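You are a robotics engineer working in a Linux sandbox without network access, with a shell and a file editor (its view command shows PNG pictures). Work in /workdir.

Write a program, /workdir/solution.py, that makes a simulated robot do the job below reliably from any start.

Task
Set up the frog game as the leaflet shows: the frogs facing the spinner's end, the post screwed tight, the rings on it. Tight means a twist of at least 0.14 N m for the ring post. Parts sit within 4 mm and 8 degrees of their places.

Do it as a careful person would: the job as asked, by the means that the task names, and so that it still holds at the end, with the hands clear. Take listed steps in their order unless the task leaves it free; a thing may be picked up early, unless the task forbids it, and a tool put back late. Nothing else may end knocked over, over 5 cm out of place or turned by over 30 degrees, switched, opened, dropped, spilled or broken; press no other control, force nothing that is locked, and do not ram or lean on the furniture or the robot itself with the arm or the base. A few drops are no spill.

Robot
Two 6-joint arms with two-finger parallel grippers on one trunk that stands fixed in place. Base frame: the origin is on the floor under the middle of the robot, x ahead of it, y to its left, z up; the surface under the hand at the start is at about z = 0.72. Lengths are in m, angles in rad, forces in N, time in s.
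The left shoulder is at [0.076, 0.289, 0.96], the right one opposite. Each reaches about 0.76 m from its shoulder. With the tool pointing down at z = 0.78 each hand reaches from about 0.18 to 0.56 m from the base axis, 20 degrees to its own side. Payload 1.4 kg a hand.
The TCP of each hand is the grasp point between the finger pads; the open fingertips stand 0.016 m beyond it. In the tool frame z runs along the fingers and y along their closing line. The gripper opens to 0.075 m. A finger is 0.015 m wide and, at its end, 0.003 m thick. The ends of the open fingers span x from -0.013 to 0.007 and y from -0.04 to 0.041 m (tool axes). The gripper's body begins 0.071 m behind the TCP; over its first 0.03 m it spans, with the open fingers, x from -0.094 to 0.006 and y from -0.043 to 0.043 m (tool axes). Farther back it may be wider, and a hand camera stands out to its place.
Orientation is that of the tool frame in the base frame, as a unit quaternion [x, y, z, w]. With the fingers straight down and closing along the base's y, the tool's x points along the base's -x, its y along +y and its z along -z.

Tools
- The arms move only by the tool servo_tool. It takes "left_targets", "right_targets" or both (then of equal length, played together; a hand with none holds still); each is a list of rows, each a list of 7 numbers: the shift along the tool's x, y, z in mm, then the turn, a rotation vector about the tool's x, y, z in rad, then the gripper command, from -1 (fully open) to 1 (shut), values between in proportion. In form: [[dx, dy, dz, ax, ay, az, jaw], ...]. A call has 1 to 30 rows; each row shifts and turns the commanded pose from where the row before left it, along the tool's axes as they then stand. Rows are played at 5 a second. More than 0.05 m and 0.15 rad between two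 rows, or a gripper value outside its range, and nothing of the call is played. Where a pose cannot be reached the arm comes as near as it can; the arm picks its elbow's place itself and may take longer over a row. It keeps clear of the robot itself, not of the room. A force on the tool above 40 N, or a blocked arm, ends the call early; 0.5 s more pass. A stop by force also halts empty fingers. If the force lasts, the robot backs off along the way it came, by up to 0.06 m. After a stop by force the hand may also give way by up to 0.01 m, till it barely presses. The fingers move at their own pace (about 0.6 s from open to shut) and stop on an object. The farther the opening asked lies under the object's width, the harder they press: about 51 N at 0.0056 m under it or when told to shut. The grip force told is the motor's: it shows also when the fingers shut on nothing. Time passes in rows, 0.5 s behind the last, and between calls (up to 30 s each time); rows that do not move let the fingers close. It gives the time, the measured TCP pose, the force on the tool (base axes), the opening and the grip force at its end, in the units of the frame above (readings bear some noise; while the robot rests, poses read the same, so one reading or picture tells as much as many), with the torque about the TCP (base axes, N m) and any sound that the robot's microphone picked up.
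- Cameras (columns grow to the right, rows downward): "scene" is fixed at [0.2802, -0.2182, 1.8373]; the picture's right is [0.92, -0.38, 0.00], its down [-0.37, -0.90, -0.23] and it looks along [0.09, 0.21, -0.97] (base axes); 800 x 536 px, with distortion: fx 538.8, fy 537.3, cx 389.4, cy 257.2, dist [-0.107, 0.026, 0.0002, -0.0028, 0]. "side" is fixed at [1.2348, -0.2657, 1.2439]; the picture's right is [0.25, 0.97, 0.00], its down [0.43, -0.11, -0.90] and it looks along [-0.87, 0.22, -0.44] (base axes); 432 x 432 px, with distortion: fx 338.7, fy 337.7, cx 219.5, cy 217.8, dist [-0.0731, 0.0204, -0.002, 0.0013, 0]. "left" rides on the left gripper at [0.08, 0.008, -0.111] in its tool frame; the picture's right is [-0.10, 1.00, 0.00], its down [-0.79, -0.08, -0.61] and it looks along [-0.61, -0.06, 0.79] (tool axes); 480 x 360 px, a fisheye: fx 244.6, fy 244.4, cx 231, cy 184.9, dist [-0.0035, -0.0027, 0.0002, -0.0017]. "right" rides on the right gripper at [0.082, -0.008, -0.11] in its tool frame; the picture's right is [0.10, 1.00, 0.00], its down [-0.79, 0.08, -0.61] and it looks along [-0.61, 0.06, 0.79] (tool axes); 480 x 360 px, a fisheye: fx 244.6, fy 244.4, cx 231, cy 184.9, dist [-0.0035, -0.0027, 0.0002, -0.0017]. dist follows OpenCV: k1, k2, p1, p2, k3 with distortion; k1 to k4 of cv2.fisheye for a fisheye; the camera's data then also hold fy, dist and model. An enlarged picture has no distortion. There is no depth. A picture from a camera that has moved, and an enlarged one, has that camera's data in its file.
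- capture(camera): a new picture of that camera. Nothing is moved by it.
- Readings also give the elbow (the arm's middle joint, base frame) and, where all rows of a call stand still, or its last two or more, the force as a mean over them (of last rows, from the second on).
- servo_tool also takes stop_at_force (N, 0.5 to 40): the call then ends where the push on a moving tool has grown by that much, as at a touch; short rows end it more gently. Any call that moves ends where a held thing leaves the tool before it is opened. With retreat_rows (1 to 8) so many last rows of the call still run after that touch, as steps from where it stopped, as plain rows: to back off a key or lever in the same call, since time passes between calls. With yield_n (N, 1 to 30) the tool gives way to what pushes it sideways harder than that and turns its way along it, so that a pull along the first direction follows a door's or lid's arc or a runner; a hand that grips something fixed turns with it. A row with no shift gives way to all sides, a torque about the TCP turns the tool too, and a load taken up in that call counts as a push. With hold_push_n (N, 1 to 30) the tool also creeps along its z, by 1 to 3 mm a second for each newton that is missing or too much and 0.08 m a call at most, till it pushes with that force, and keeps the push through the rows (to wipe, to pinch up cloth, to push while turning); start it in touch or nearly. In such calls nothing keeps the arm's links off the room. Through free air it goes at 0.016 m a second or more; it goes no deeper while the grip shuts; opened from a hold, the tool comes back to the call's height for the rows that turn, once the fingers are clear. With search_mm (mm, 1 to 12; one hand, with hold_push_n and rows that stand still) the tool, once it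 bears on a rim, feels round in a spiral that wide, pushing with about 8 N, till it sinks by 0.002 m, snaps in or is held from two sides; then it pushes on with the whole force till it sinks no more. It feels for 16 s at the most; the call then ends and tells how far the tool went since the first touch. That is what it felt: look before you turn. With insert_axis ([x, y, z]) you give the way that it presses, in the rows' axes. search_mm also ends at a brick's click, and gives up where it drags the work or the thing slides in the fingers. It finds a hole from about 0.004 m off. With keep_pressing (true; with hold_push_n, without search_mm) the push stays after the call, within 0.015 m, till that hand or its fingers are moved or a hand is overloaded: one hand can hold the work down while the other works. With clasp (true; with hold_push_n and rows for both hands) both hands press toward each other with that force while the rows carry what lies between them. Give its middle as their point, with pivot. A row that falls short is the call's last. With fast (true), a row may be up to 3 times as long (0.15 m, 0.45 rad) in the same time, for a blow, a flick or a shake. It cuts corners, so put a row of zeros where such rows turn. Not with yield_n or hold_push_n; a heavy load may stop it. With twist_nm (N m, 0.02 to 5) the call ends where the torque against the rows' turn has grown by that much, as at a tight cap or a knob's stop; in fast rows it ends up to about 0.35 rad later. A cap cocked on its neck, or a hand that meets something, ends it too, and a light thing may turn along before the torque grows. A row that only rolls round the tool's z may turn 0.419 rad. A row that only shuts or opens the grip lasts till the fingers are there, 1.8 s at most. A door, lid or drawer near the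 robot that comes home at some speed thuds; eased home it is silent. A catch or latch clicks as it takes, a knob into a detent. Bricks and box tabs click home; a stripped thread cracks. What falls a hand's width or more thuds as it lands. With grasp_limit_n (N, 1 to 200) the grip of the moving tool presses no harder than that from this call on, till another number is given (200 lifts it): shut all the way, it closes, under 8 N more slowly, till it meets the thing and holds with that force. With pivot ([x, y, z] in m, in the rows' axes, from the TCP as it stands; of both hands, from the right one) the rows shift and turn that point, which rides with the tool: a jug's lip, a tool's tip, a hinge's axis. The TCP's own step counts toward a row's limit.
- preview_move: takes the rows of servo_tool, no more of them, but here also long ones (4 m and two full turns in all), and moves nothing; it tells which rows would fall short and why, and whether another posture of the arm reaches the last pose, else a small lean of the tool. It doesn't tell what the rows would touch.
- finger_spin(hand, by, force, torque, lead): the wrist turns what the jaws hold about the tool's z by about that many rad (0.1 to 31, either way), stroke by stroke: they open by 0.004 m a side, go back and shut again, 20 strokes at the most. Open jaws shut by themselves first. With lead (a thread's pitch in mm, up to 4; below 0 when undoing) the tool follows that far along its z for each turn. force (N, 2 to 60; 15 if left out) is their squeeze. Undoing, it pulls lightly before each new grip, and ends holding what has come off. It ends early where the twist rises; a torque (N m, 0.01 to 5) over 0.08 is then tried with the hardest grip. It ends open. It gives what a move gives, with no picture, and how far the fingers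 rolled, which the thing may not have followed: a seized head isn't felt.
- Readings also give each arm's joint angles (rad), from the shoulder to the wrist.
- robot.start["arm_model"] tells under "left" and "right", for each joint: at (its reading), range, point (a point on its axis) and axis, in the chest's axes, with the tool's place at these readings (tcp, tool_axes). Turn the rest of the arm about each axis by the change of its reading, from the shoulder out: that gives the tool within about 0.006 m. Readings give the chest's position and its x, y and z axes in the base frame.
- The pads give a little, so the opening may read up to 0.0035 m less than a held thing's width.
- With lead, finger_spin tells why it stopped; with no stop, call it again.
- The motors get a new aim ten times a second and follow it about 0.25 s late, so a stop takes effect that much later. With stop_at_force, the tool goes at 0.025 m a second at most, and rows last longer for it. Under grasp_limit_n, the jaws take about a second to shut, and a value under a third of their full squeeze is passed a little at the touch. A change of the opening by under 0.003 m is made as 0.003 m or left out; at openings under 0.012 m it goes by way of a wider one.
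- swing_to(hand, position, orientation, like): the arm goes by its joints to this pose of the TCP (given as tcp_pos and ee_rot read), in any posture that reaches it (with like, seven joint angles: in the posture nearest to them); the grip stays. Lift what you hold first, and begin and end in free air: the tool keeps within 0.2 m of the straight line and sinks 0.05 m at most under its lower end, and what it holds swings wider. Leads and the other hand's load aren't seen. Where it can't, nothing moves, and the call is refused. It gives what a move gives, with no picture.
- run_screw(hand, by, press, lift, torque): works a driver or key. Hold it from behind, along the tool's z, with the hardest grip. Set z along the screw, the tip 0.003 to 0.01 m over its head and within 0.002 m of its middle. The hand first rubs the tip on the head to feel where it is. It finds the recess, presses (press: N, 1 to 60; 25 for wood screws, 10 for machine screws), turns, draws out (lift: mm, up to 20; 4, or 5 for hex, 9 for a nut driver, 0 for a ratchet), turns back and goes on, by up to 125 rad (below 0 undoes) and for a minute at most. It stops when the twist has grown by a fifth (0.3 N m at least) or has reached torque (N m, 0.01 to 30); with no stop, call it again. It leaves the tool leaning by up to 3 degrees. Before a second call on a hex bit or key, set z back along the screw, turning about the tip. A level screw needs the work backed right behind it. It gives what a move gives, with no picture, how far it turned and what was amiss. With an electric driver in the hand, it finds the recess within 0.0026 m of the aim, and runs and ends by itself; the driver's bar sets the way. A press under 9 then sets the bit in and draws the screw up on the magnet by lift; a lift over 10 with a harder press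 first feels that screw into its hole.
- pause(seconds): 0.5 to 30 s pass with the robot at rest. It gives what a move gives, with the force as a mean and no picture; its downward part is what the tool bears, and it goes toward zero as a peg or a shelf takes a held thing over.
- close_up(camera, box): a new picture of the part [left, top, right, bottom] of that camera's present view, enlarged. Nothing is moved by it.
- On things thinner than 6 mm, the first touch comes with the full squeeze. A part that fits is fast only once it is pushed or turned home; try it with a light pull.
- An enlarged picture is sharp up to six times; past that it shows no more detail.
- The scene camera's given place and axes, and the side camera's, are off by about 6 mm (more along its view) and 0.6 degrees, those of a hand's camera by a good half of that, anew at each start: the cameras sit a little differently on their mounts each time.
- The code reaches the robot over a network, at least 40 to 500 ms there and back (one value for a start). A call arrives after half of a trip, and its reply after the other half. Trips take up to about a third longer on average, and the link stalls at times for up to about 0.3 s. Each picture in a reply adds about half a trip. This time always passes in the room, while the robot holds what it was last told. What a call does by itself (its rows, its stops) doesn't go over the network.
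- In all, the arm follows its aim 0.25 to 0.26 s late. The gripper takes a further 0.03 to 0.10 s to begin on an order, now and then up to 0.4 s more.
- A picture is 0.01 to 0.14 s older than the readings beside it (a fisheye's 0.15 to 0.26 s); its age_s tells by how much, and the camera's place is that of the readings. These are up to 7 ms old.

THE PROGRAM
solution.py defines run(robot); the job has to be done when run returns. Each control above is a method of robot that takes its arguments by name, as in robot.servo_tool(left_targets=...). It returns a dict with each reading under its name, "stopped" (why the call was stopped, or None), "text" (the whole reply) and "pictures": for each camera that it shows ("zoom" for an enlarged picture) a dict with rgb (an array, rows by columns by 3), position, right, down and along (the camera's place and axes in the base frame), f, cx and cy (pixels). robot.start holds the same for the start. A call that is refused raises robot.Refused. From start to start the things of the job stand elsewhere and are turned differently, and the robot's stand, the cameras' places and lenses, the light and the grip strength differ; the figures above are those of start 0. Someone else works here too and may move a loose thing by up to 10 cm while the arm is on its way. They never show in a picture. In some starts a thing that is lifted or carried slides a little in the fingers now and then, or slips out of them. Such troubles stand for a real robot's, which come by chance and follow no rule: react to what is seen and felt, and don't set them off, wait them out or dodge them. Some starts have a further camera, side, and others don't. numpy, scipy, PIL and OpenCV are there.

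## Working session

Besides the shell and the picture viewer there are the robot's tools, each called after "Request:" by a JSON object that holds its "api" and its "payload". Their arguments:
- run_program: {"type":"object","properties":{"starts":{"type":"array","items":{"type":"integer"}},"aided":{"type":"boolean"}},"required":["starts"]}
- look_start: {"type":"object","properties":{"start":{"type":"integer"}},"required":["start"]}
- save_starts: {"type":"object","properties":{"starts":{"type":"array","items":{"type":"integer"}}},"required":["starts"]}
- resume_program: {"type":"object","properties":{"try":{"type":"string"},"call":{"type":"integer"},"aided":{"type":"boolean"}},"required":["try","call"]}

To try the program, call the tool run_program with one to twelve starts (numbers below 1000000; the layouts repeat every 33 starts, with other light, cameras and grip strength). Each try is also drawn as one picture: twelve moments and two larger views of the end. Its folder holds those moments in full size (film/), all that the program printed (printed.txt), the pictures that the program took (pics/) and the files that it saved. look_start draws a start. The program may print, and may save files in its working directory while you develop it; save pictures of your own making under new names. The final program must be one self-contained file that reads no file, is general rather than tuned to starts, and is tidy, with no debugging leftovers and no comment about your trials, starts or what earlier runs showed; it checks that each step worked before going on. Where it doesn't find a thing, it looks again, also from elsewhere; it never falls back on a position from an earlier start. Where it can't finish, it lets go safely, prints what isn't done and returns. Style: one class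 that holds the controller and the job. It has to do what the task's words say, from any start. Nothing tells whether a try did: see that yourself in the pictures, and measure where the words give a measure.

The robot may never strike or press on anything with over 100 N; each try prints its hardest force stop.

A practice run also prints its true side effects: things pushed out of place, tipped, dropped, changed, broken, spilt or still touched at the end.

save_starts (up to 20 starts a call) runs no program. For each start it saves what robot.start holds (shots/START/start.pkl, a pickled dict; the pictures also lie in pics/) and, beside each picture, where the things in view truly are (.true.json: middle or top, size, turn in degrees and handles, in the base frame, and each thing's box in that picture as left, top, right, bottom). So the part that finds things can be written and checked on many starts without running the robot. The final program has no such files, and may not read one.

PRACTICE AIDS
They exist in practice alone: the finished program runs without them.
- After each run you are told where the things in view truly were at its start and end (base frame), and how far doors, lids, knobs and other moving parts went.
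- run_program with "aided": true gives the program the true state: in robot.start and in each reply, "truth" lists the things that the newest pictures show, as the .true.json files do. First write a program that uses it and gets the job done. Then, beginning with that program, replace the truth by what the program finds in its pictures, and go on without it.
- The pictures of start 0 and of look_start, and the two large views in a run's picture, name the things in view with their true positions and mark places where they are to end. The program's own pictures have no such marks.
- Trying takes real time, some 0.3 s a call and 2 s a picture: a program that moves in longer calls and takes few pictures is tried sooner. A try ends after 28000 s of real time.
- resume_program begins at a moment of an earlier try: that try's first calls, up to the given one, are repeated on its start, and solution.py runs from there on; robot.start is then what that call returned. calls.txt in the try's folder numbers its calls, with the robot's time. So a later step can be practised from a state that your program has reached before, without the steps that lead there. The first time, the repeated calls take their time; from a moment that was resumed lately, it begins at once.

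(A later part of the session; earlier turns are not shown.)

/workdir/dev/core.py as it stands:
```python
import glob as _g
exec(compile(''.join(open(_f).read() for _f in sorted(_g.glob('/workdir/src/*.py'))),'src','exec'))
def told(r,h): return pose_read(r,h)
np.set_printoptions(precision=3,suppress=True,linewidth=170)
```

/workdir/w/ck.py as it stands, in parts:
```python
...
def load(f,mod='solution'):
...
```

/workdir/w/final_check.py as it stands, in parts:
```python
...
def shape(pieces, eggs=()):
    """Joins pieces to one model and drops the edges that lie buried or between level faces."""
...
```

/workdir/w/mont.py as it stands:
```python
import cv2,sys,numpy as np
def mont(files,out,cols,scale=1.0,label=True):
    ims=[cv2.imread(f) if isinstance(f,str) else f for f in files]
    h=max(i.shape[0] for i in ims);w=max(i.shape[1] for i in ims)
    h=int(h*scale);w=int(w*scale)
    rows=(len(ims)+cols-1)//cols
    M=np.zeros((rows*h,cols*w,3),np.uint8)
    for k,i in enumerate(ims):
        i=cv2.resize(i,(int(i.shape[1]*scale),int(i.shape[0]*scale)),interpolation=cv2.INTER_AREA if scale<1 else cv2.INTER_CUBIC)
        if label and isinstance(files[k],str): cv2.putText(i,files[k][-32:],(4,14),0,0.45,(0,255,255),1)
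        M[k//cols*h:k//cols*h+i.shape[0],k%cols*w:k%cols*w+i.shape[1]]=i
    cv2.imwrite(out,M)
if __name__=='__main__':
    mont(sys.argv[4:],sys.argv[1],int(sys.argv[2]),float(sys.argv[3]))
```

View /workdir/w/m.png

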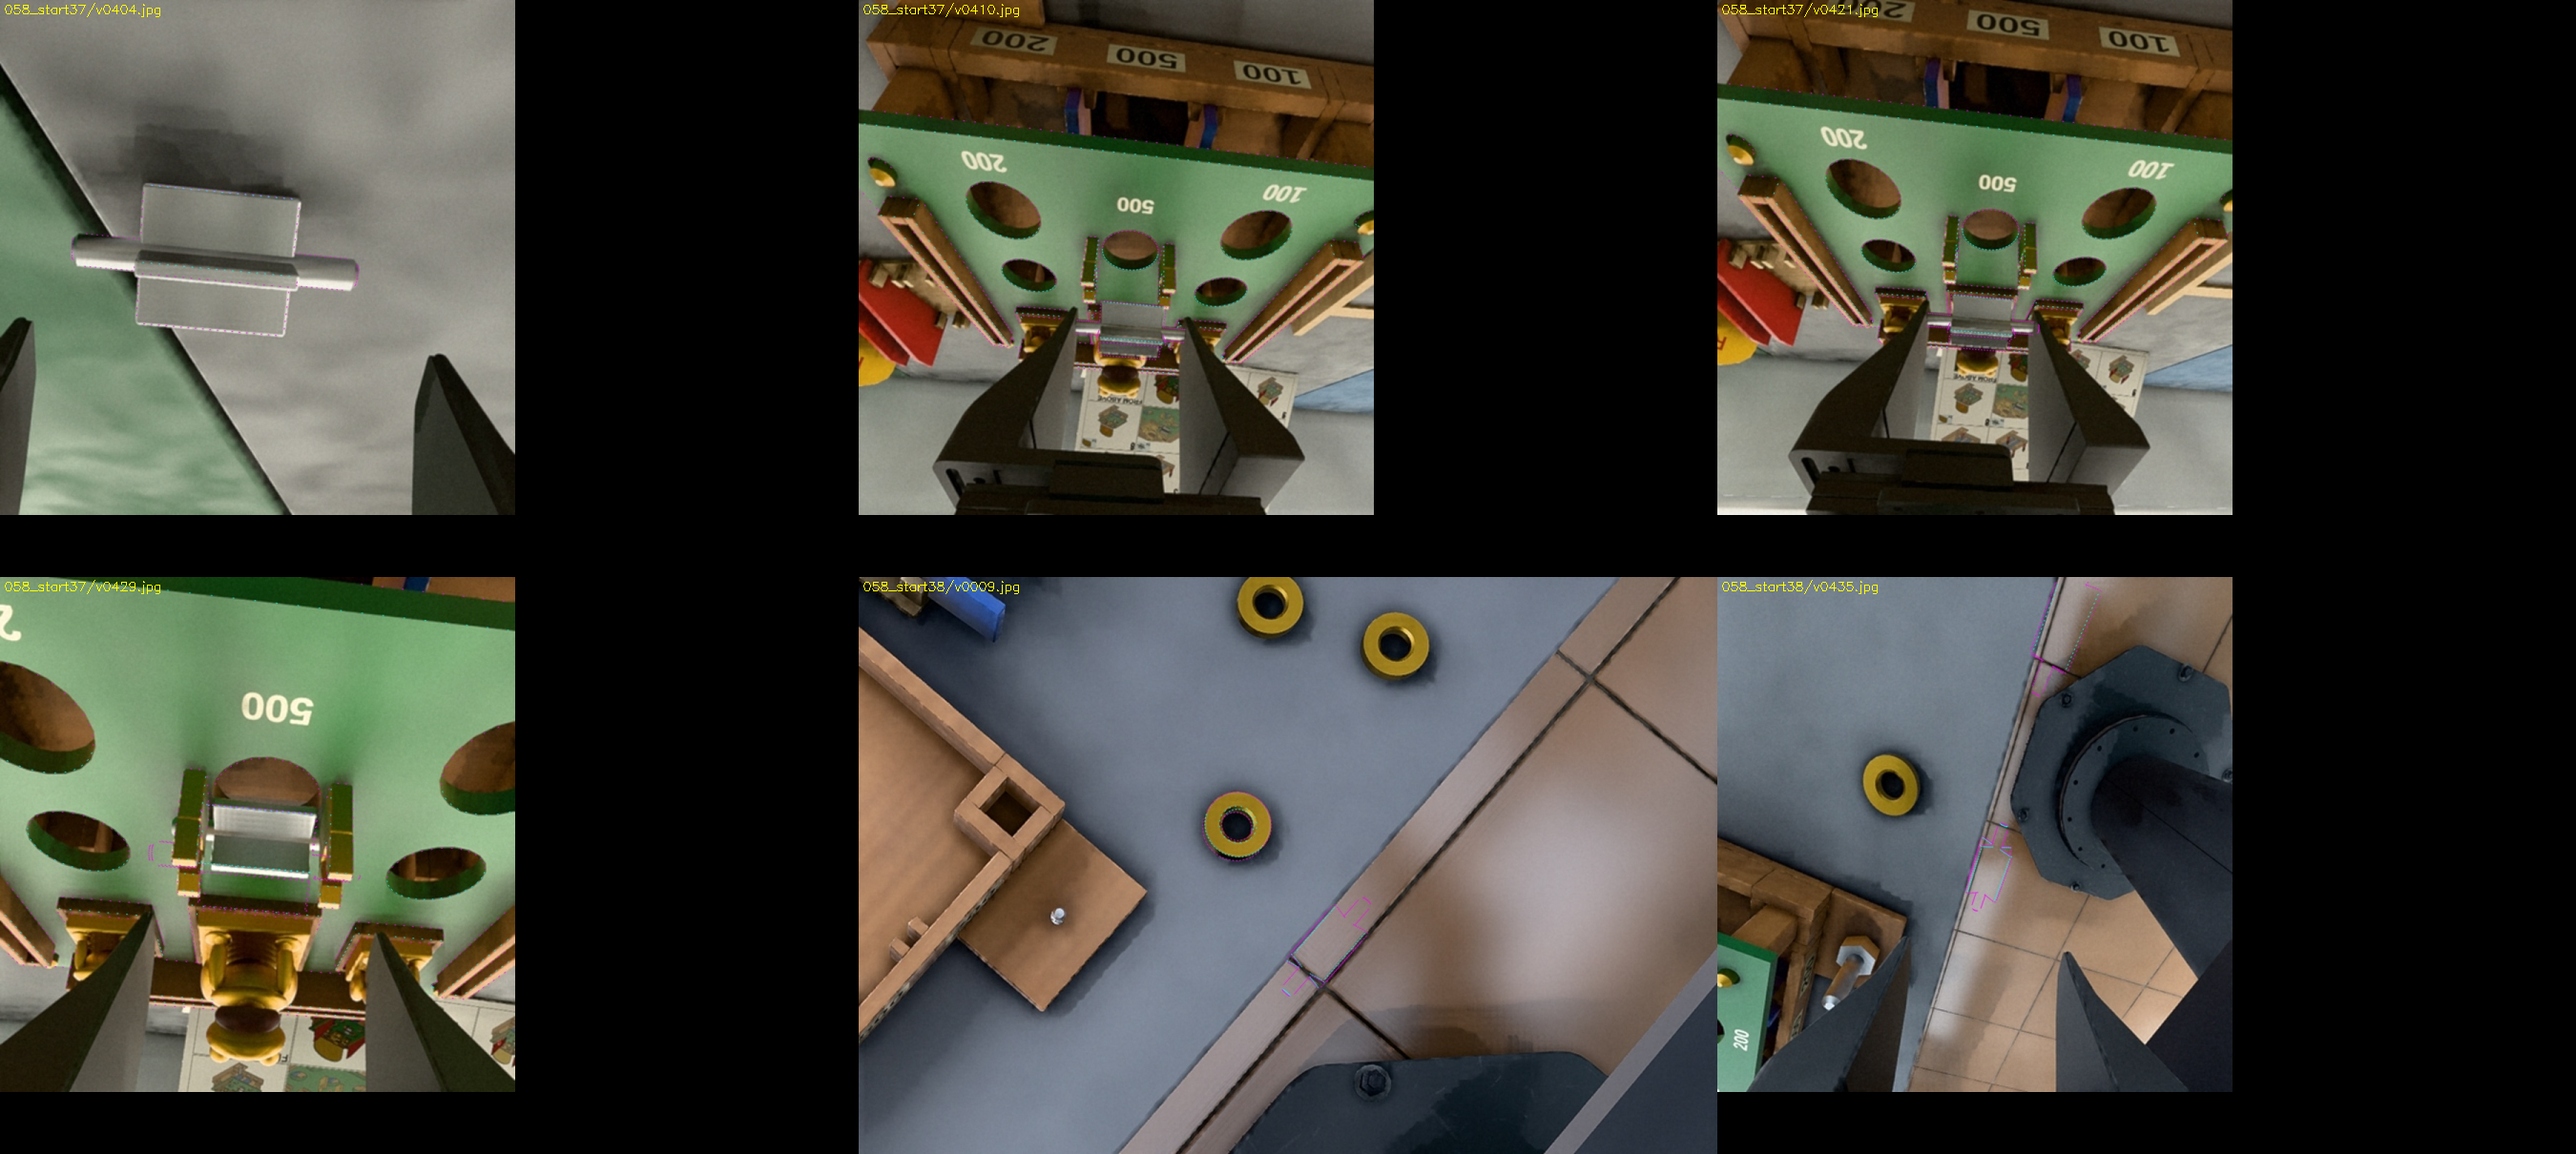

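```bash
cd /workdir; cat > w/zoom.py <<'E'
import sys,pickle,cv2,numpy as np
sys.path[:0]=['dev','w']
from fit import *
out=[]
for a in sys.argv[1:]:
    f,x,y,r=a.split(',');x,y,r=int(x),int(y),int(r)
    d=pickle.load(open(f'runs/{f}.pkl','rb'));im=d['rgb'][max(y-r,0):y+r,max(x-r,0):x+r,::-1]
    j=cv2.imread(f'runs/{f}.jpg');s=j.shape[0]/d['rgb'].shape[0];j=j[int(max(y-r,0)*s):int((y+r)*s),int(max(x-r,0)*s):int((x+r)*s)]
    out.append(np.r_[cv2.resize(im,(480,480),interpolation=cv2.INTER_CUBIC),cv2.resize(j,(480,480),interpolation=cv2.INTER_CUBIC)])
    print(d['rgb'].shape)
cv2.imwrite('w/m.png',np.concatenate(out,1))
E
python3 w/zoom.py 058_start37/v0410,250,295,70 058_start37/v0421,245,285,70 058_start37/v0429,245,250,120; python3 w/mont.py w/m2.png 2 0.7 runs/058_start38/v0008.jpg runs/058_start38/v0010.jpg; grep -h "held spinner" runs/0[345]*/trace.txt | cut -c1-130
```

```text
(480, 480, 3)
(480, 480, 3)
(480, 480, 3)
[515 997s] held spinner sup=0.90 n=150 sh=0.95 off=[-0.43  1.3  -1.58  0.67 -0.11  0.15] slid=False
[401 821s] held spinner sup=0.90 n=165 sh=0.91 off=[-0.14 -0.69  1.9   1.03 -1.32  0.97] slid=False
[488 970s] held spinner sup=0.77 n=168 sh=0.91 off=[-0.07 -5.78  0.44  3.46 -0.76 -0.06] slid=True
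[490 974s] held spinner sup=0.86 n=149 sh=0.90 off=[ 0.09 -2.1   0.26 -0.19  0.17 -0.02] slid=False
[500 993s] held spinner sup=0.66 n=149 sh=0.90 off=[ 0.02  1.47 -0.35 -0.23 -0.96 -0.  ] slid=False
[428 906s] held spinner sup=0.93 n=156 sh=0.90 off=[-0.15 -0.47  0.43  0.81  0.37 -0.3 ] slid=False
[475 1045s] held spinner sup=0.85 n=172 sh=0.91 off=[-0.1  -7.21  2.86  2.89 -0.3   0.2 ] slid=True
[477 1050s] held spinner sup=0.78 n=172 sh=0.91 off=[-0.01  1.12 -1.21  0.04  0.11 -0.07] slid=False
[446 971s] held spinner sup=0.86 n=174 sh=0.92 off=[-0.04 -0.49  0.31  0.11 -0.16 -0.06] slid=False
[448 974s] held spinner sup=0.86 n=174 sh=0.92 off=[-0.03 -0.4   0.31 -0.01 -0.11 -0.  ] slid=False
[479 1021s] held spinner sup=0.95 n=175 sh=0.92 off=[-0.22  0.19  0.3   0.99 -0.   -0.09] slid=False
[460 950s] held spinner sup=0.84 n=172 sh=0.91 off=[-0.22  0.15  1.6   0.13  0.6  -0.14] slid=False
[453 948s] held spinner sup=0.87 n=176 sh=0.92 off=[-0.18 -0.96  0.75 -0.13 -0.32 -0.02] slid=False
[498 1085s] held spinner sup=0.72 n=195 sh=0.87 off=[-4.31 -6.27 -0.6  -3.6   4.36  1.21] slid=True
[517 1124s] held spinner sup=0.87 n=165 sh=0.91 off=[ 0.27 -0.75  1.31  1.17 -0.17  0.07] slid=False
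[391 754s] held spinner sup=0.89 n=172 sh=0.91 off=[-0.17 -1.68  1.76 -0.03 -0.01 -0.07] slid=False
[393 756s] held spinner sup=0.87 n=172 sh=0.91 off=[-0.11 -1.3   1.46 -0.52  0.06  0.04] slid=False
[441 844s] held spinner sup=0.86 n=174 sh=0.92 off=[-0.24 -1.37  0.65  1.25  0.29 -0.24] slid=False
[443 846s] held spinner sup=0.88 n=174 sh=0.92 off=[-0.24 -1.04  0.41  1.21  0.24 -0.12] slid=False
[390 763s] held spinner sup=0.86 n=166 sh=0.91 off=[-0.11 -1.62  2.13 -0.6   0.77 -0.06] slid=False
[416 865s] held spinner sup=0.70 n=169 sh=0.91 off=[ 0.67 -0.62  1.    0.71 -0.04  0.03] slid=False
[410 788s] held spinner sup=0.92 n=174 sh=0.92 off=[ 0.11 -6.71  4.56 -1.91 -0.04 -0.07] slid=True
[421 807s] held spinner sup=0.80 n=177 sh=0.93 off=[ 0.1  -1.05  0.51  0.1  -0.1  -0.03] slid=False
[460 909s] held spinner sup=0.86 n=167 sh=0.91 off=[ 0.1   1.71  1.46  1.07  0.22 -0.12] slid=False
```

View /workdir/w/m.png

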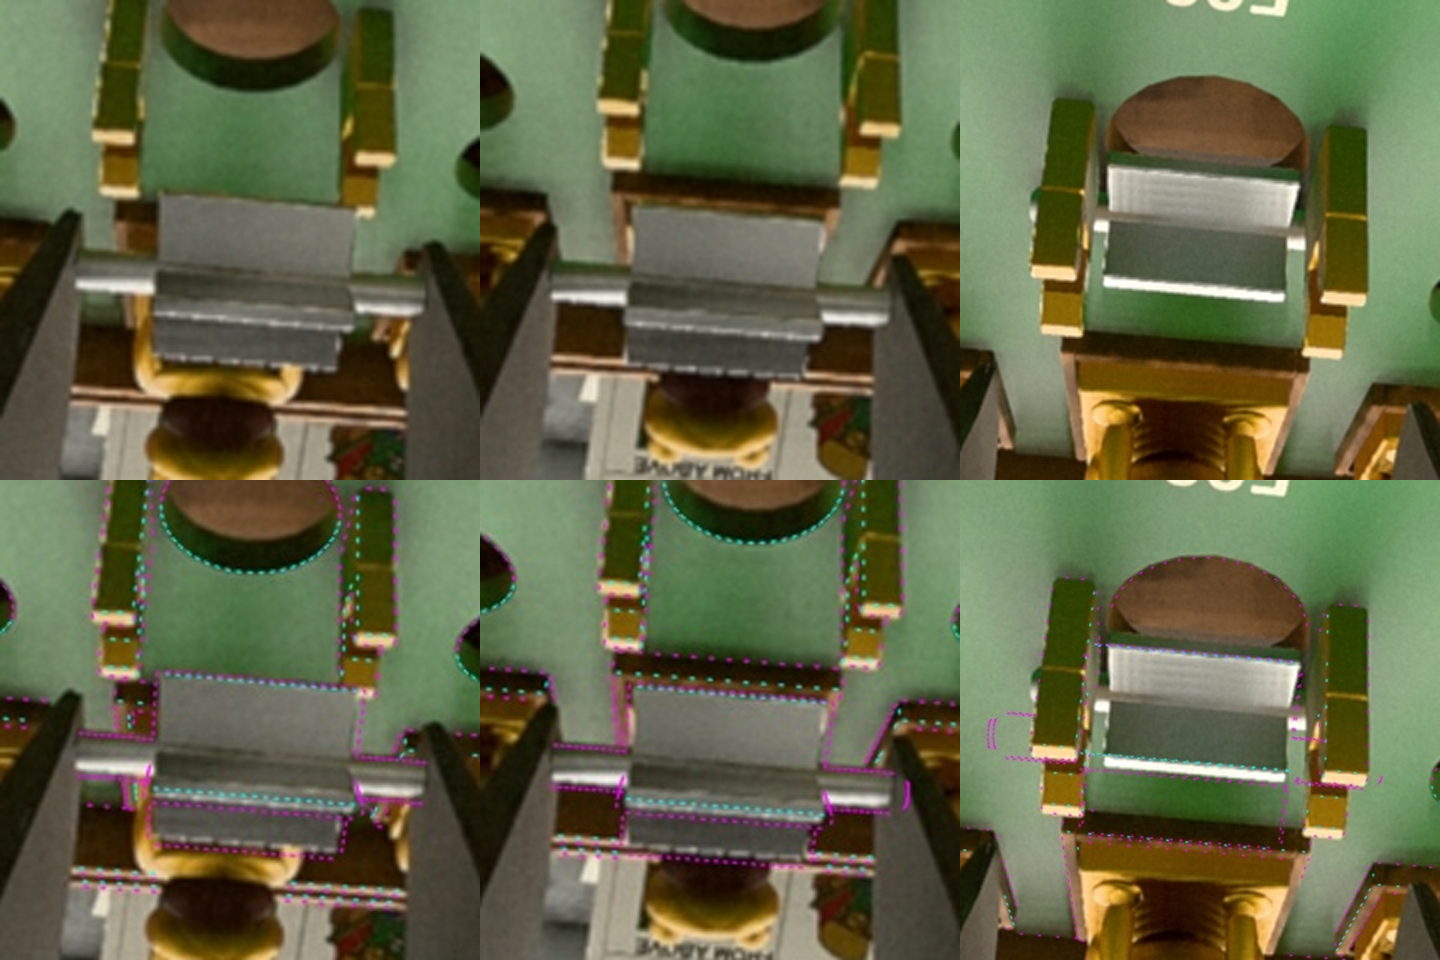

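View /workdir/w/m2.png

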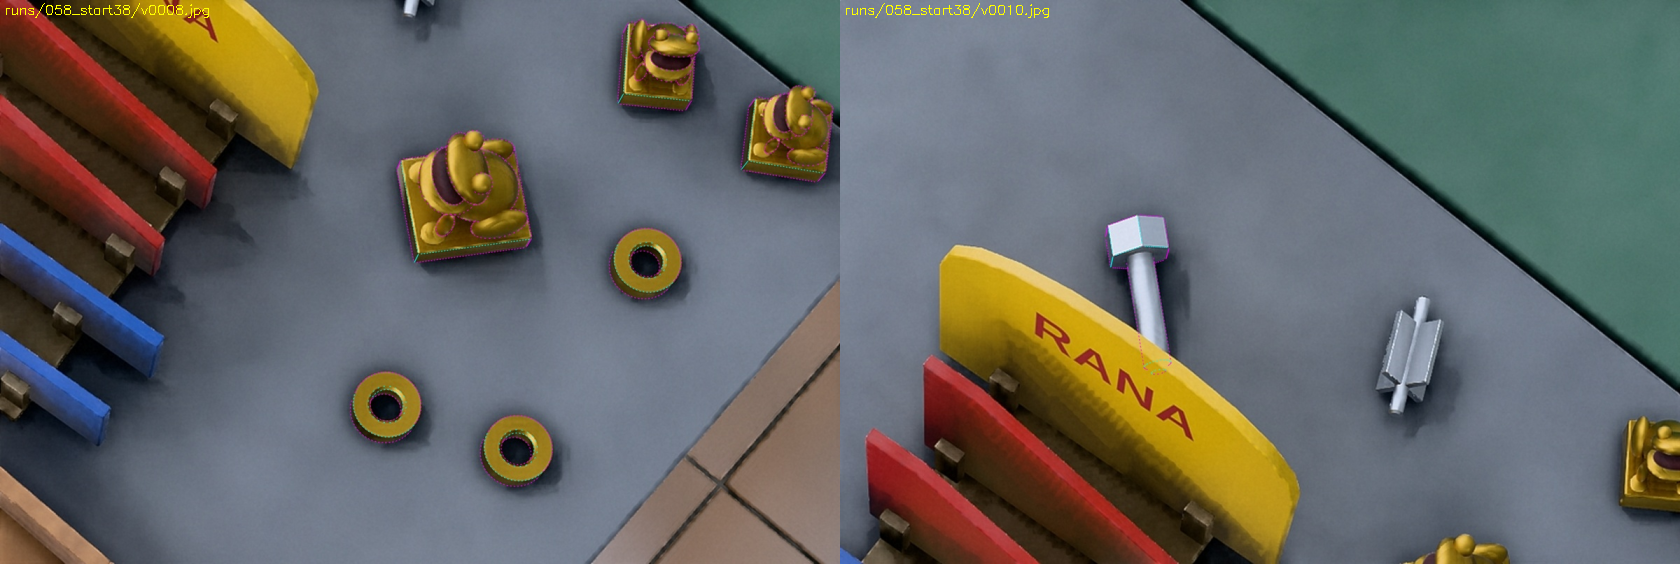

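```bash
cd /workdir; for k in "spot spinner" "locate spinner" "spot post" "locate post" ; do echo "$k: $(grep -h "$k" runs/0[345]*/trace.txt | sed 's/.*sup=\([0-9.]*\).*/\1/' | sort | tr '\n' ' ')"; done; for k in "spot ring" "spot small" "spot large"; do echo "$k: $(grep -h "$k" runs/0[345]*/trace.txt | sed 's/.*sup=\([0-9.]*\).*/\1/' | sort | head -12| tr '\n' ' ')"; done; for d in runs/03[789]* runs/04[89]* runs/05*; do echo "$d $(awk '/held spinner/{f=1} /checkpoint 12 /{f=0} f&&/landed|jiggled|home|inspect|other/{printf "%s ",$0}' $d/trace.txt | sed -E 's/\[[0-9]+ [0-9]+s\]//g; s/ +/ /g; s/n=[0-9]+ sh=[0-9.]+//g; s/off=\[ ?([-0-9.]+) ([-0-9.]+) ([-0-9.]+) [^]]*\]/(\2,\3)/g; s/z=\[[^]]*\]//g')"; done
```

```text
spot spinner: 0.55 0.56 0.58 0.58 0.67 0.68 0.69 0.70 0.70 0.74 0.75 0.75 0.76 0.78 0.78 0.78 0.80 0.80 0.82 0.82 0.83 0.85 
locate spinner: 0.00 0.09 0.19 0.23 0.26 0.27 0.27 0.28 0.28 0.40 0.46 0.55 0.77 0.85 0.87 0.87 0.88 0.90 0.90 0.90 0.90 0.91 0.92 0.92 0.93 0.93 0.93 0.94 0.94 0.95 0.97 
spot post: 0.77 0.78 0.79 0.82 0.85 0.85 0.86 0.88 0.89 0.90 0.90 0.90 0.92 0.95 0.95 0.95 0.97 0.98 
locate post: 0.45 0.74 0.77 0.81 0.81 0.81 0.82 0.82 0.83 0.84 0.84 0.84 0.84 0.85 0.85 0.85 0.85 0.85 0.85 0.85 0.85 0.85 0.85 0.85 0.85 0.85 0.85 0.86 0.86 0.86 0.86 0.86 0.86 0.87 0.87 0.87 0.87 0.87 0.87 0.87 0.87 0.87 0.88 0.88 0.88 0.88 0.88 0.88 0.88 0.88 0.88 0.88 0.88 0.88 0.88 0.88 0.88 0.88 0.89 0.89 0.89 0.89 0.89 0.89 0.89 0.89 0.89 0.90 0.90 0.90 0.90 0.91 0.91 0.91 0.91 0.91 0.91 0.91 0.91 0.92 0.92 0.92 0.92 0.92 0.92 0.92 0.93 0.93 0.93 0.93 0.93 0.93 0.94 0.94 0.94 0.94 0.94 0.95 0.95 0.95 0.95 0.96 0.96 
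spot ring: 0.63 0.75 0.76 0.77 0.77 0.77 0.78 0.78 0.78 0.78 0.78 0.79 
spot small: 0.60 0.62 0.65 0.65 0.66 0.69 0.70 0.71 0.73 0.73 0.75 0.77 
spot large: 0.67 0.70 0.72 0.76 0.76 0.77 0.77 0.78 0.79 0.81 0.81 0.82 
runs/037_start0  landed (-0.81,6.36) home (-0.91,5.67) inspect tight sup=0.88  (1.4,-0.43) inspect free sup=0.93  (4.93,-5.63) 
runs/038_start1  landed (0.5,6.34) home (1.49,4.26) inspect sup=0.90  (1.64,-0.63) other sup=0.90  (2.06,-0.99) z=0.45 astray=False 
runs/039_start2  landed (2.07,13.88) jiggled (0.72,14.77) home (2.66,13.49) landed (-1.31,7.72) home (-1.59,4.71) inspect sup=0.96  (1.09,0.42) other sup=0.96  (1.65,0.32)  astray=False 
runs/048_start3  landed (0.54,5.86) home (-0.85,-0.17) inspect sup=0.91  (1.36,-0.22) other sup=0.92  (1.39,-0.14)  astray=False 
runs/049_start12  landed (-3.46,2.26) home (-2.44,0.49) inspect sup=0.84  (2.35,-0.1) other sup=0.85  (-3.07,3.33)  astray=False 
runs/050_start13  landed (-1.65,6.7) home (-0.68,-0.33) inspect sup=0.81  (-3.47,0.67) other sup=0.80  (-3.86,0.55)  astray=False 
runs/051_start14  landed (0.75,4.65) home (1.15,-0.42) inspect sup=0.93  (1.32,0.25) other sup=0.94  (1.1,0.25)  astray=False 
runs/052_start15  landed (0.41,7.74) home (1.17,-0.34) inspect sup=0.90  (0.13,1.16) other sup=0.92  (-2.97,3.)  astray=False 
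runs/053_start16  landed (0.2,5.58) home (-0.17,0.1) inspect sup=0.94  (1.2,0.26) other sup=0.94  (1.1,0.34)  astray=False 
runs/054_start17  landed (0.36,5.38) home (0.62,-0.52) inspect sup=0.96  (1.29,-0.4) other sup=0.95  (1.78,-0.85)  astray=False 
runs/055_start15 
runs/056_start18  landed (-0.05,7.62) home (0.91,-0.2) inspect sup=0.94  (1.28,-0.26) other sup=0.95  (1.35,-0.37)  astray=False 
runs/057_start19  landed (0.32,7.89) home (1.31,-0.29) inspect sup=0.92  (1.53,-0.31) other sup=0.94  (1.56,-0.13)  astray=False 
runs/057_start20  landed (-1.16,4.91) home (-0.6,0.72) inspect sup=0.93  (1.26,0.04) other sup=0.91  (0.59,0.5)  astray=False 
runs/058_start35  landed (-1.14,3.09) home (0.28,1.55) inspect sup=0.93  (1.35,0.45) other sup=0.95  (1.98,0.26)  astray=False 
runs/058_start37  landed (1.82,15.75) jiggled (-1.26,16.) home (1.3,14.94) landed (1.69,15.67) jiggled (0.99,16.88) home (1.86,-2.93) inspect sup=0.62  (-1.04,3.01) other sup=0.57  (-3.87,5.13)  astray=False 
runs/058_start38 
runs/058_start39  landed (0.42,7.11) home (-0.24,-0.31) inspect sup=0.95  (2.06,-0.35) other sup=0.96  (2.04,-0.58)  astray=False 
```

```bash
cd /workdir && wc -l src/*.py && cat src/g_look.py
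```

```text
   266 src/a_geom.py
   166 src/b_parts.py
   279 src/c_vision.py
   100 src/d_arm.py
   220 src/e_kinds.py
   238 src/f_control.py
   340 src/g_look.py
   545 src/h_handle.py
   192 src/i_job.py
  2346 total
    # ------------------------------------------------------------ looking

    def shoot(self, arm, points):
        """An enlarged picture of these points, by an arm's camera or, with no arm, by the scene camera."""
        name = arm.hand if arm else 'scene'
        camera = self.tool(arm) @ arm.mount if arm else self.scene
        reply = self.robot.close_up(camera=name, box=zoom_box(self.lenses[name], apply(inverse(camera), points)))
        return make_view(reply['pictures']['zoom'], camera)

    def add(self, name, T, lost=False, rack=None):
        """Takes a thing, and the name of its rack, into the books; a lost one is first looked for at T."""
        kind = self.kinds[name]
        self.things.append(Record(kind=kind, T=T, lost=lost, fallen=False, placed=name == 'tray', rack=rack,
                                  relief=None, wear={hand: np.zeros(len(kind.grips)) for hand in HANDS}))
        return self.things[-1]

    def standing(self, without=()):
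        """The things whose places are known and that no hand holds."""
        without = [id(thing) for thing in (*without, *[arm.held for arm in self.arms])]
        return [thing for thing in self.things if not thing.lost and id(thing) not in without]

    def missing(self):
        return [thing for thing in self.things if thing.lost]

    def fingers(self, arm):
        return fingers_shape(round(max(arm.width, 0) / MM * 2) / 2), self.tool(arm)

    def screens(self, arm, without=()):
        """All that may hide something from a camera."""
        found = [(thing.kind.model, thing.T) for thing in self.standing(without)]
        for one in self.arms if arm else ():
            if one is arm or not one.parked:
                found.append(self.fingers(one))
                if one.held and not any(one.held is thing for thing in without):
                    found.append((one.held.kind.model, self.tool(one) @ one.grip))
        return found

    def update(self, thing, seen, about):
        """Shifts and turns a thing on its level to where a point of it was seen; the game or a rack moves as one."""
        before, after = apply(thing.T, about), apply(seen, about)
        change = shift(*after[:2]) @ spin(Z * turn_of(seen @ thing.T.T)[2]) @ shift(*-before[:2])
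        game = thing.placed and (thing is self.tray or thing is self.deck)
        for other in self.things:
            if other is thing or (game and other.placed) or (thing.rack and other.rack == thing.rack):
                other.T = change @ other.T

    def locate(self, arm, view, thing, reach):
        """Fits a standing thing: where it is thought to be or, if that suits less well, within reach of there."""
        kind = thing.kind
        screens = self.screens(arm, [thing])
        height, tilt = (0.8, 0.3) if thing.placed else (1.5, 0.8)
        step = 1.0 if kind.name == 'ring' else np.degrees(0.005 / kind.radius)
        trust = spread((3, 3, height), (tilt, tilt, step / 2))
        fit = refine(view, kind.model, thing.T, thing.T, in_frame(trust, thing.T), screens)
        if fit.support < 0.88:
            count = int(min(reach / 0.008, 180 / step))
            guesses = turned(thing.T, step * np.arange(-count, count + 1), kind.middle)
            moved = hunt(view, kind.model, guesses, reach, trust, screens, step)
            fit = moved if moved.support > fit.support + 0.02 else fit
        fit.good = fit.support > kind.known and fit.count > 25
        self.note('locate ' + kind.name, view, kind.model, fit, screens, off=gap(thing.T, fit.T) / ([MM] * 3 + [DEG] * 3))
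        return fit

    def insist(self, arm, view, thing, reach):
        """The pose at which an arm sees a thing; the thing counts as lost if it is not seen."""
        fit = self.locate(arm, view, thing, reach)
        if not fit.good:
            thing.lost = True
            raise RuntimeError(f'the {thing.kind.name} is not seen where it was')
        return fit.T

    def see_base(self, arm, view, base, sure=True):
        """The pose at which an arm sees the tray or the deck; the deck stands in for a tray that it hides."""
        shown = base
        if self.deck.placed and len(seen_edges(view, base.kind.model, base.T, self.screens(arm, [base])).uv) < 120:
            shown = self.deck
        if sure:
            return self.insist(arm, view, shown, 0.015) @ inverse(shown.T) @ base.T
        fit = self.locate(arm, view, shown, 0.015)
        return fit.T @ inverse(shown.T) @ base.T if fit.good else base.T

    def find_large(self, view, name, middle, height, yaw, model=None, without=()):
        """Finds a large thing in the scene camera's overview: first about where it is looked for, then all over."""
        model, screens = model or self.kinds[name].model, self.screens(None, without)
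        for places, angles in (([(0, -0.1), (0, 0.1)], np.arange(-25, 26, 5)),
                               (itertools.product((-0.12, 0.12), (-0.45, -0.15, 0.15, 0.45)), np.arange(0, 360, 5))):
            guesses = [T for place in places for T in turned(pose((*np.add(middle, place), height)), yaw + angles)]
            fit = hunt(view, model, guesses, 0.17, spread((30, 30, 8), (0.6, 0.6, 8)), screens, 5)
            if fit.support > 0.42:
                close = self.shoot(None, around(apply(fit.T, model.corners), 0.03))
                fit = refine(close, model, fit.T, fit.T, spread((10, 10, 8), (0.6, 0.6, 2)), screens)
                if fit.support > 0.55:
                    return upright(pose(on_level(close, fit.T[:3, 3], height), fit.T[:3, :3]))
        raise RuntimeError(f'the {name} was not found')

    def overview(self):
        for arm in self.arms:
            self.park(arm)
        return self.shoot(None, np.array(list(itertools.product((0.22, 0.7), (-0.45, 0.58), [TABLE]))))

    def survey(self):
        """Finds the tray, the deck and the two racks with what stands in them."""
        view = self.overview()
        self.tray = self.add('tray', self.find_large(view, 'tray', (0.48, 0.05), TABLE + 2 * MM, -90))
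        self.home, middle = self.tray.T, self.tray.T[:2, 3]
        T = self.find_large(view, 'deck', middle + (0, 0.3), TABLE + 30 * MM, -90)
        self.deck = self.add('deck', T, rack='stand')
        self.add('stand', T, rack='stand')
        T = self.find_large(view, 'full rack', middle + (0.05, -0.25), TABLE, 0)
        for name, y, z in [('rack', 0, 0)] + [(name, y, 6) for name, y in RACKED]:
            self.add(name, T @ at(0, y, z), rack='rack')
        T = self.find_large(view, 'full leg rack', middle + (-0.15, 0.27), TABLE, -90)
        for name, x, z in [('leg rack', 0, 0)] + [('leg', x, 5) for x in LEG_SLOTS]:
            self.add(name, T @ at(x, 0, z), rack='leg rack')
        for name in (name for name, _, _ in STEPS if name in SMALL_PARTS):
            self.add(name, pose((*middle - (0.05, 0.27), TABLE)), lost=True)

    def find_moved(self, group):
        """Finds a large thing anew, or a rack with what stands in it; gives whether it has moved."""
        first, old = group[0], group[0].T
        model = first.kind.model if len(group) == 1 else shape(
            [block(apply(inverse(old) @ thing.T, hull) / MM, thing.kind.stuff, pitch=3)
             for thing in group for hull in thing.kind.model.hulls[:None if thing is first else 1]])
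        T = self.find_large(self.overview(), first.kind.name, old[:2, 3], old[2, 3], heading(old) / DEG, model,
                            [thing for thing in self.things if thing.placed and first.placed] + group)
        self.update(first, T, np.zeros(3))
        return np.abs(apply(T, model.corners) - apply(old, model.corners)).max() > 0.015

    def find_again(self, thing):
        """Looks for a lost thing: where it was, from another side, then round about."""
        skin = apply(thing.T, thing.kind.skin)
        arm = self.go_and_see(skin, max(0.24, 2 * thing.kind.radius), [arm for arm in self.arms if not arm.held],
                              avoid=[(self.tool(arm) @ arm.mount)[:3, 3] for arm in self.arms],
                              face=thing.T[:3, :3] @ thing.kind.face)
        if arm:
            view = self.shoot(arm, around(skin, 0.11))
            fit = self.locate(arm, view, thing, 0.03)
            if fit.good and not self.overlaps(thing.kind, fit.T, [t for t in self.things if t.placed and thing.placed]):
                self.update(thing, fit.T, thing.kind.middle)
                thing.lost = False
                return
        if thing is self.tray or thing is self.deck:
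            self.find_moved([self.deck if self.deck.placed else thing])
            thing.lost = False
            return
        if thing.rack and self.find_moved([other for other in self.things if other.rack == thing.rack]):
            thing.lost = False
            return
        thing.placed, thing.rack, thing.fallen = False, None, True
        if arm:
            self.spot(view, self.screens(arm))
        if thing.lost:
            self.search_scene(thing.T[:2, 3])
            self.search_by_hand(thing.T[:2, 3])

    def spot(self, view, screens):
        """Finds the lost things that a picture shows loose on the table."""
        for stuff in sorted({thing.kind.stuff for thing in self.missing()}):
            radii = [thing.kind.radius for thing in self.missing() if thing.kind.stuff == stuff]
            for ray in seeds(view, stuff, max(min(radii), 0.018), screens)[:4 + len(radii)]:
                best, enough = None, 0.68
                for thing in {thing.kind.name: thing for thing in self.missing()}.values():
                    kind = thing.kind
                    if kind.stuff == stuff and (best is None or best[1].support < enough):
                        fit = self.fit_on_table(view, kind, kind.rests + kind.falls * thing.fallen, ray, screens)
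                        if fit.share > 0.45 and fit.support > kind.known + 0.3 * (1 - fit.share) and (
                                best is None or fit.support > best[1].support):
                            best = thing, fit
                if best and not self.overlaps(best[0].kind, best[1].T):
                    thing, fit = best
                    thing.T, thing.lost = resting(thing.kind, fit.T, view=view), False
                    screens = screens + [(thing.kind.model, thing.T)]
                    self.note('spot ' + thing.kind.name, view, thing.kind.model, fit, at=thing.T[:3, 3] / MM)

    def overlaps(self, kind, T, without=()):
        """Whether a thing at T would take up the room of one that is known."""
        core = apply(T, kind.middle + 0.6 * (kind.skin - kind.middle))
        return any(np.mean(outside(model, apply(inverse(U), core)) < -0.8 * MM) > 0.15
                   for model, U in self.screens(None, without))

    def fit_on_table(self, view, kind, rests, ray, screens):
        """The best fit of a kind, in any of these rests and turned any way, about where a ray meets the table."""
        fits = []
        for rest in rests:
            middle = apply(rest, kind.middle)
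            place = on_level(view, view.camera[:3, 3] + ray, TABLE + middle[2])
            if not framed(view, place, 0.02):
                return NO_FIT
            period = next((a for a in (15, 60, 90, 180) if alike(kind, rest, spin(Z * a * DEG) @ rest)), 360)
            step = period / np.ceil(period * DEG * kind.radius / 0.007)
            guesses = turned(pose(place - middle) @ rest, np.arange(0, period, step), kind.middle)
            fits.append(hunt(view, kind.model, guesses, 0.02, spread((10, 10, 4), (1.5, 1.5, 10)), screens, step))
        return max(fits, key=lambda fit: fit.support)

    def open_spots(self, focus):
        """Spots all over the free part of the table, and how far each is from the focus."""
        xs, ys = np.arange(0.2, 0.77, 0.02), np.arange(-0.56, 0.6, 0.02)
        spots = np.array(list(itertools.product(xs, ys, [TABLE + 0.01])))
        spots = spots[headroom(self.maps(), spots)[2] > 0]
        return spots, np.linalg.norm(spots[:, :2] - focus, axis=1)

    def search_scene(self, focus):
        """Looks for the lost things by the scene camera, from the focus outward."""
        for arm in self.arms:
            self.park(arm)
        spots, far = self.open_spots(focus)
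        left = np.ones(len(spots), bool)
        while self.missing() and np.count_nonzero(left & (far < 0.36)) > 8:
            middle = spots[left & (np.linalg.norm(spots - spots[left][np.argmin(far[left])], axis=1) < 0.2)].mean(0)
            view = self.shoot(None, around(middle, 0.17))
            self.note('search', view)
            self.spot(view, self.screens(None))
            left &= ~framed(view, spots, 0.035) & (np.linalg.norm(spots - middle, axis=1) > 0.1)

    def search_by_hand(self, focus):
        """The same by the hands' cameras, first where the scene camera cannot see."""
        spots, far = self.open_spots(focus)
        for left in (~self.in_sight(spots, self.scene[:3, 3]) & (far < 0.45), np.ones(len(spots), bool)):
            for _ in range(6):
                if self.missing() and left.any():
                    crowd = (np.linalg.norm(spots[left, None] - spots[left], axis=2) < 0.07).sum(1)
                    middle = spots[left][np.argmax(crowd * (1 - far[left]))]
                    left = left & (np.linalg.norm(spots - middle, axis=1) > 0.05)
                    arm = self.go_and_see(around(middle, 0.04), 0.28)
                    if arm:
                        view = self.shoot(arm, around(middle, 0.15))
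                        self.note('search', view)
                        self.spot(view, self.screens(arm))
                        left &= ~(framed(view, spots, 0.035) & self.in_sight(spots, view.camera[:3, 3]))

    def in_sight(self, points, eye, without=(), more=()):
        seen = np.ones(len(points), bool)
        for model, T in (*self.screens(None, without), *more):
            seen &= ~hidden(model, apply(inverse(T), points), apply(inverse(T), eye), 2 * MM)
        return seen

    def go_and_see(self, points, distance, arms=None, without=(), avoid=(), face=np.zeros(3), beside=None):
        """Takes a hand's camera to where it sees most of these points, and a face with that normal; gives that arm.

        The other arm makes way, unless it is given as beside: then this one keeps to its own side.
        """
        options, hands = [], [self.fingers(beside)] if beside else []
        for arm in arms or self.arms:
            tools, joints = self.viewpoints(arm, points.mean(0), (distance, 1.25 * distance))
            sights = tools[:, :3, :3] @ SIGHT
            costs = (0.3 * np.abs(joints - arm.q).max(1) + 3 * (1 + sights[:, 2]) + 0.5 * arm.parked
                     + 10 * np.maximum(0.5 - np.abs(sights @ face), 0))
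            if beside:
                reach = SIDE[arm.hand] * (tools[:, 1, :3] @ arm.body.points.T + tools[:, 1, 3:])
                taken = SIDE[arm.hand] * np.r_[apply(self.tool(beside), beside.body.points), points][:, 1]
                costs[reach.min(1) < taken.max() + 0.03] = np.inf
            for k in np.argsort(costs)[:min(60, np.isfinite(costs).sum()):2]:
                eye = (tools[k] @ arm.mount)[:3, 3]
                unseen = 1 - self.in_sight(points, eye, without, hands).mean()
                again = sum(np.linalg.norm(eye - old) < 0.08 for old in avoid)
                options.append((costs[k] + 6 * unseen + 3 * again, len(options), arm, tools[k]))
        if options:
            _, _, arm, tool = min(options)
            if not beside:
                self.take_over(arm)
            self.travel(arm, tool)
            return arm

    def viewpoints(self, arm, point, distances, margin=0.03, sight=SIGHT):
        """Tool poses in free air from which a line of sight of the arm's camera meets a point, and their joints."""
        toward = point - arm_base(arm.hand)
        swing = turn(Z * np.arctan2(toward[1], toward[0]))
        tools = []
        for tilt, lean, roll in itertools.product(range(0, 61, 15), (-24, 0, 24), range(-100, 101, 25)):
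            axes = swing @ turn(-Y * tilt * DEG) @ turn(X * lean * DEG) @ turn(Z * roll * DEG) @ DOWN
            tools += [pose(point - axes @ (arm.mount[:3, 3] + distance * sight), axes) for distance in distances]
        tools = np.array(tools)
        q, room = self.joints(arm, tools)
        good = (room > 0.12) & ((tools[:, :3, :3] @ sight)[:, 2] < -0.6)
        good[good] = self.clearance(arm, tools[good], self.maps(), OPEN)[2] > margin
        return tools[good], q[good]

    def fit_mount(self, arm):
        """Finds how the hand's camera truly sits, from where it sees the fingers."""
        model, tool = self.fingers(arm)
        view = self.shoot(arm, apply(tool, around(model.rows[:, :3], 0.008)))
        fits = [hunt(view, model, [pose(view.camera[:3, 2] * depth * MM) @ tool], 6 * MM, spread(3, 0.4), level=False)
                for depth in (-6, -3, 0, 3, 6)]
        fit = max(fits, key=lambda fit: fit.support)
        self.note('mount', view, model, fit, at=(inverse(fit.T) @ view.camera)[:3, 3] / MM)
        if fit.support > arm.mount_support:
            arm.mount, arm.mount_support = inverse(fit.T) @ view.camera, fit.support

    def solve_errors(self, arm, sightings):
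        """Fits the joints' offsets and the pose of the arm's base to camera poses; gives each sighting's misfit."""
        errors = np.zeros(11)
        for _ in range(5):
            arm.offsets = errors[:6]
            arm.base = pose(arm_base(arm.hand) + errors[6:9], turn(np.r_[errors[9:], 0])) @ pose(-arm_base(arm.hand))
            info = np.diag(1 / np.repeat((0.06, 0.015, 0.015), (6, 3, 2)) ** 2)
            pull, misfits = -info @ errors, []
            for q, camera in sightings:
                tool, seen = self.tool(arm, q), camera @ inverse(arm.mount)
                miss = np.r_[(seen - tool)[:3, 3], turn_of(seen @ tool.T)] / SIGHTING
                J = error_slopes(arm.hand, q + arm.offsets)
                info, pull = info + J.T @ J, pull + J.T @ miss
                misfits.append(np.linalg.norm(miss))
            errors = errors + np.linalg.solve(info, pull)
        return info, misfits

    def calibrate(self, arm):
        """Finds the errors of an arm's readings by looking at the tray from several sides."""
        self.take_over(arm)
        tray, sightings, tried = self.tray, [], []
        middle = apply(tray.T, (0, 0, 20 * MM))
        while len(tried) < 12:
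            info, misfits = self.solve_errors(arm, sightings)
            if len(sightings) >= 5:
                self.note('misfits', m=np.array(misfits), off=arm.offsets * 1e3, base=gap(np.eye(4), arm.base) * 1e3)
                if max(misfits) < 5 and arm.mount_support > 0.55:
                    return
                del sightings[int(np.argmax(misfits))]
                continue
            for_mount = bool(sightings) and arm.mount_support < 0.85
            if for_mount:
                tools, joints = self.viewpoints(arm, middle - 12 * MM * Z, (0.23, 0.26), sight=unit(-arm.mount[:3, 3]))
            else:
                tools, joints = self.viewpoints(arm, middle, (0.25, 0.3), 0.03 if sightings else 0.05)
            gains = [np.linalg.slogdet(info + J.T @ J)[1] - 0.6 * np.abs(q - arm.q).max()
                     - 9 * sum(np.abs(q - old).max() < 0.3 for old in tried)
                     for q in joints for J in [error_slopes(arm.hand, q)]]
            best = int(np.argmax(gains))
            tried.append(joints[best])
            self.travel(arm, tools[best], 52 * MM)
            if for_mount:
                self.fit_mount(arm)
            view = self.shoot(arm, apply(tray.T, tray.kind.model.corners))
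            away = unit(middle - view.camera[:3, 3])
            guesses = [pose(away * depth * MM) @ T for depth in range(-24, 25, 12)
                       for T in turned(tray.T, range(-8, 9, 4))]
            fit = hunt(view, tray.kind.model, guesses, 0.06, spread(20, 4), self.screens(arm, [tray]), 4, level=False)
            self.note('cal', view, tray.kind.model, fit)
            if fit.support > 0.72 and fit.share > 0.25:
                sightings.append((arm.q, tray.T @ inverse(fit.T) @ view.camera))
        raise RuntimeError(f'the {arm.hand} arm could not be calibrated')
```

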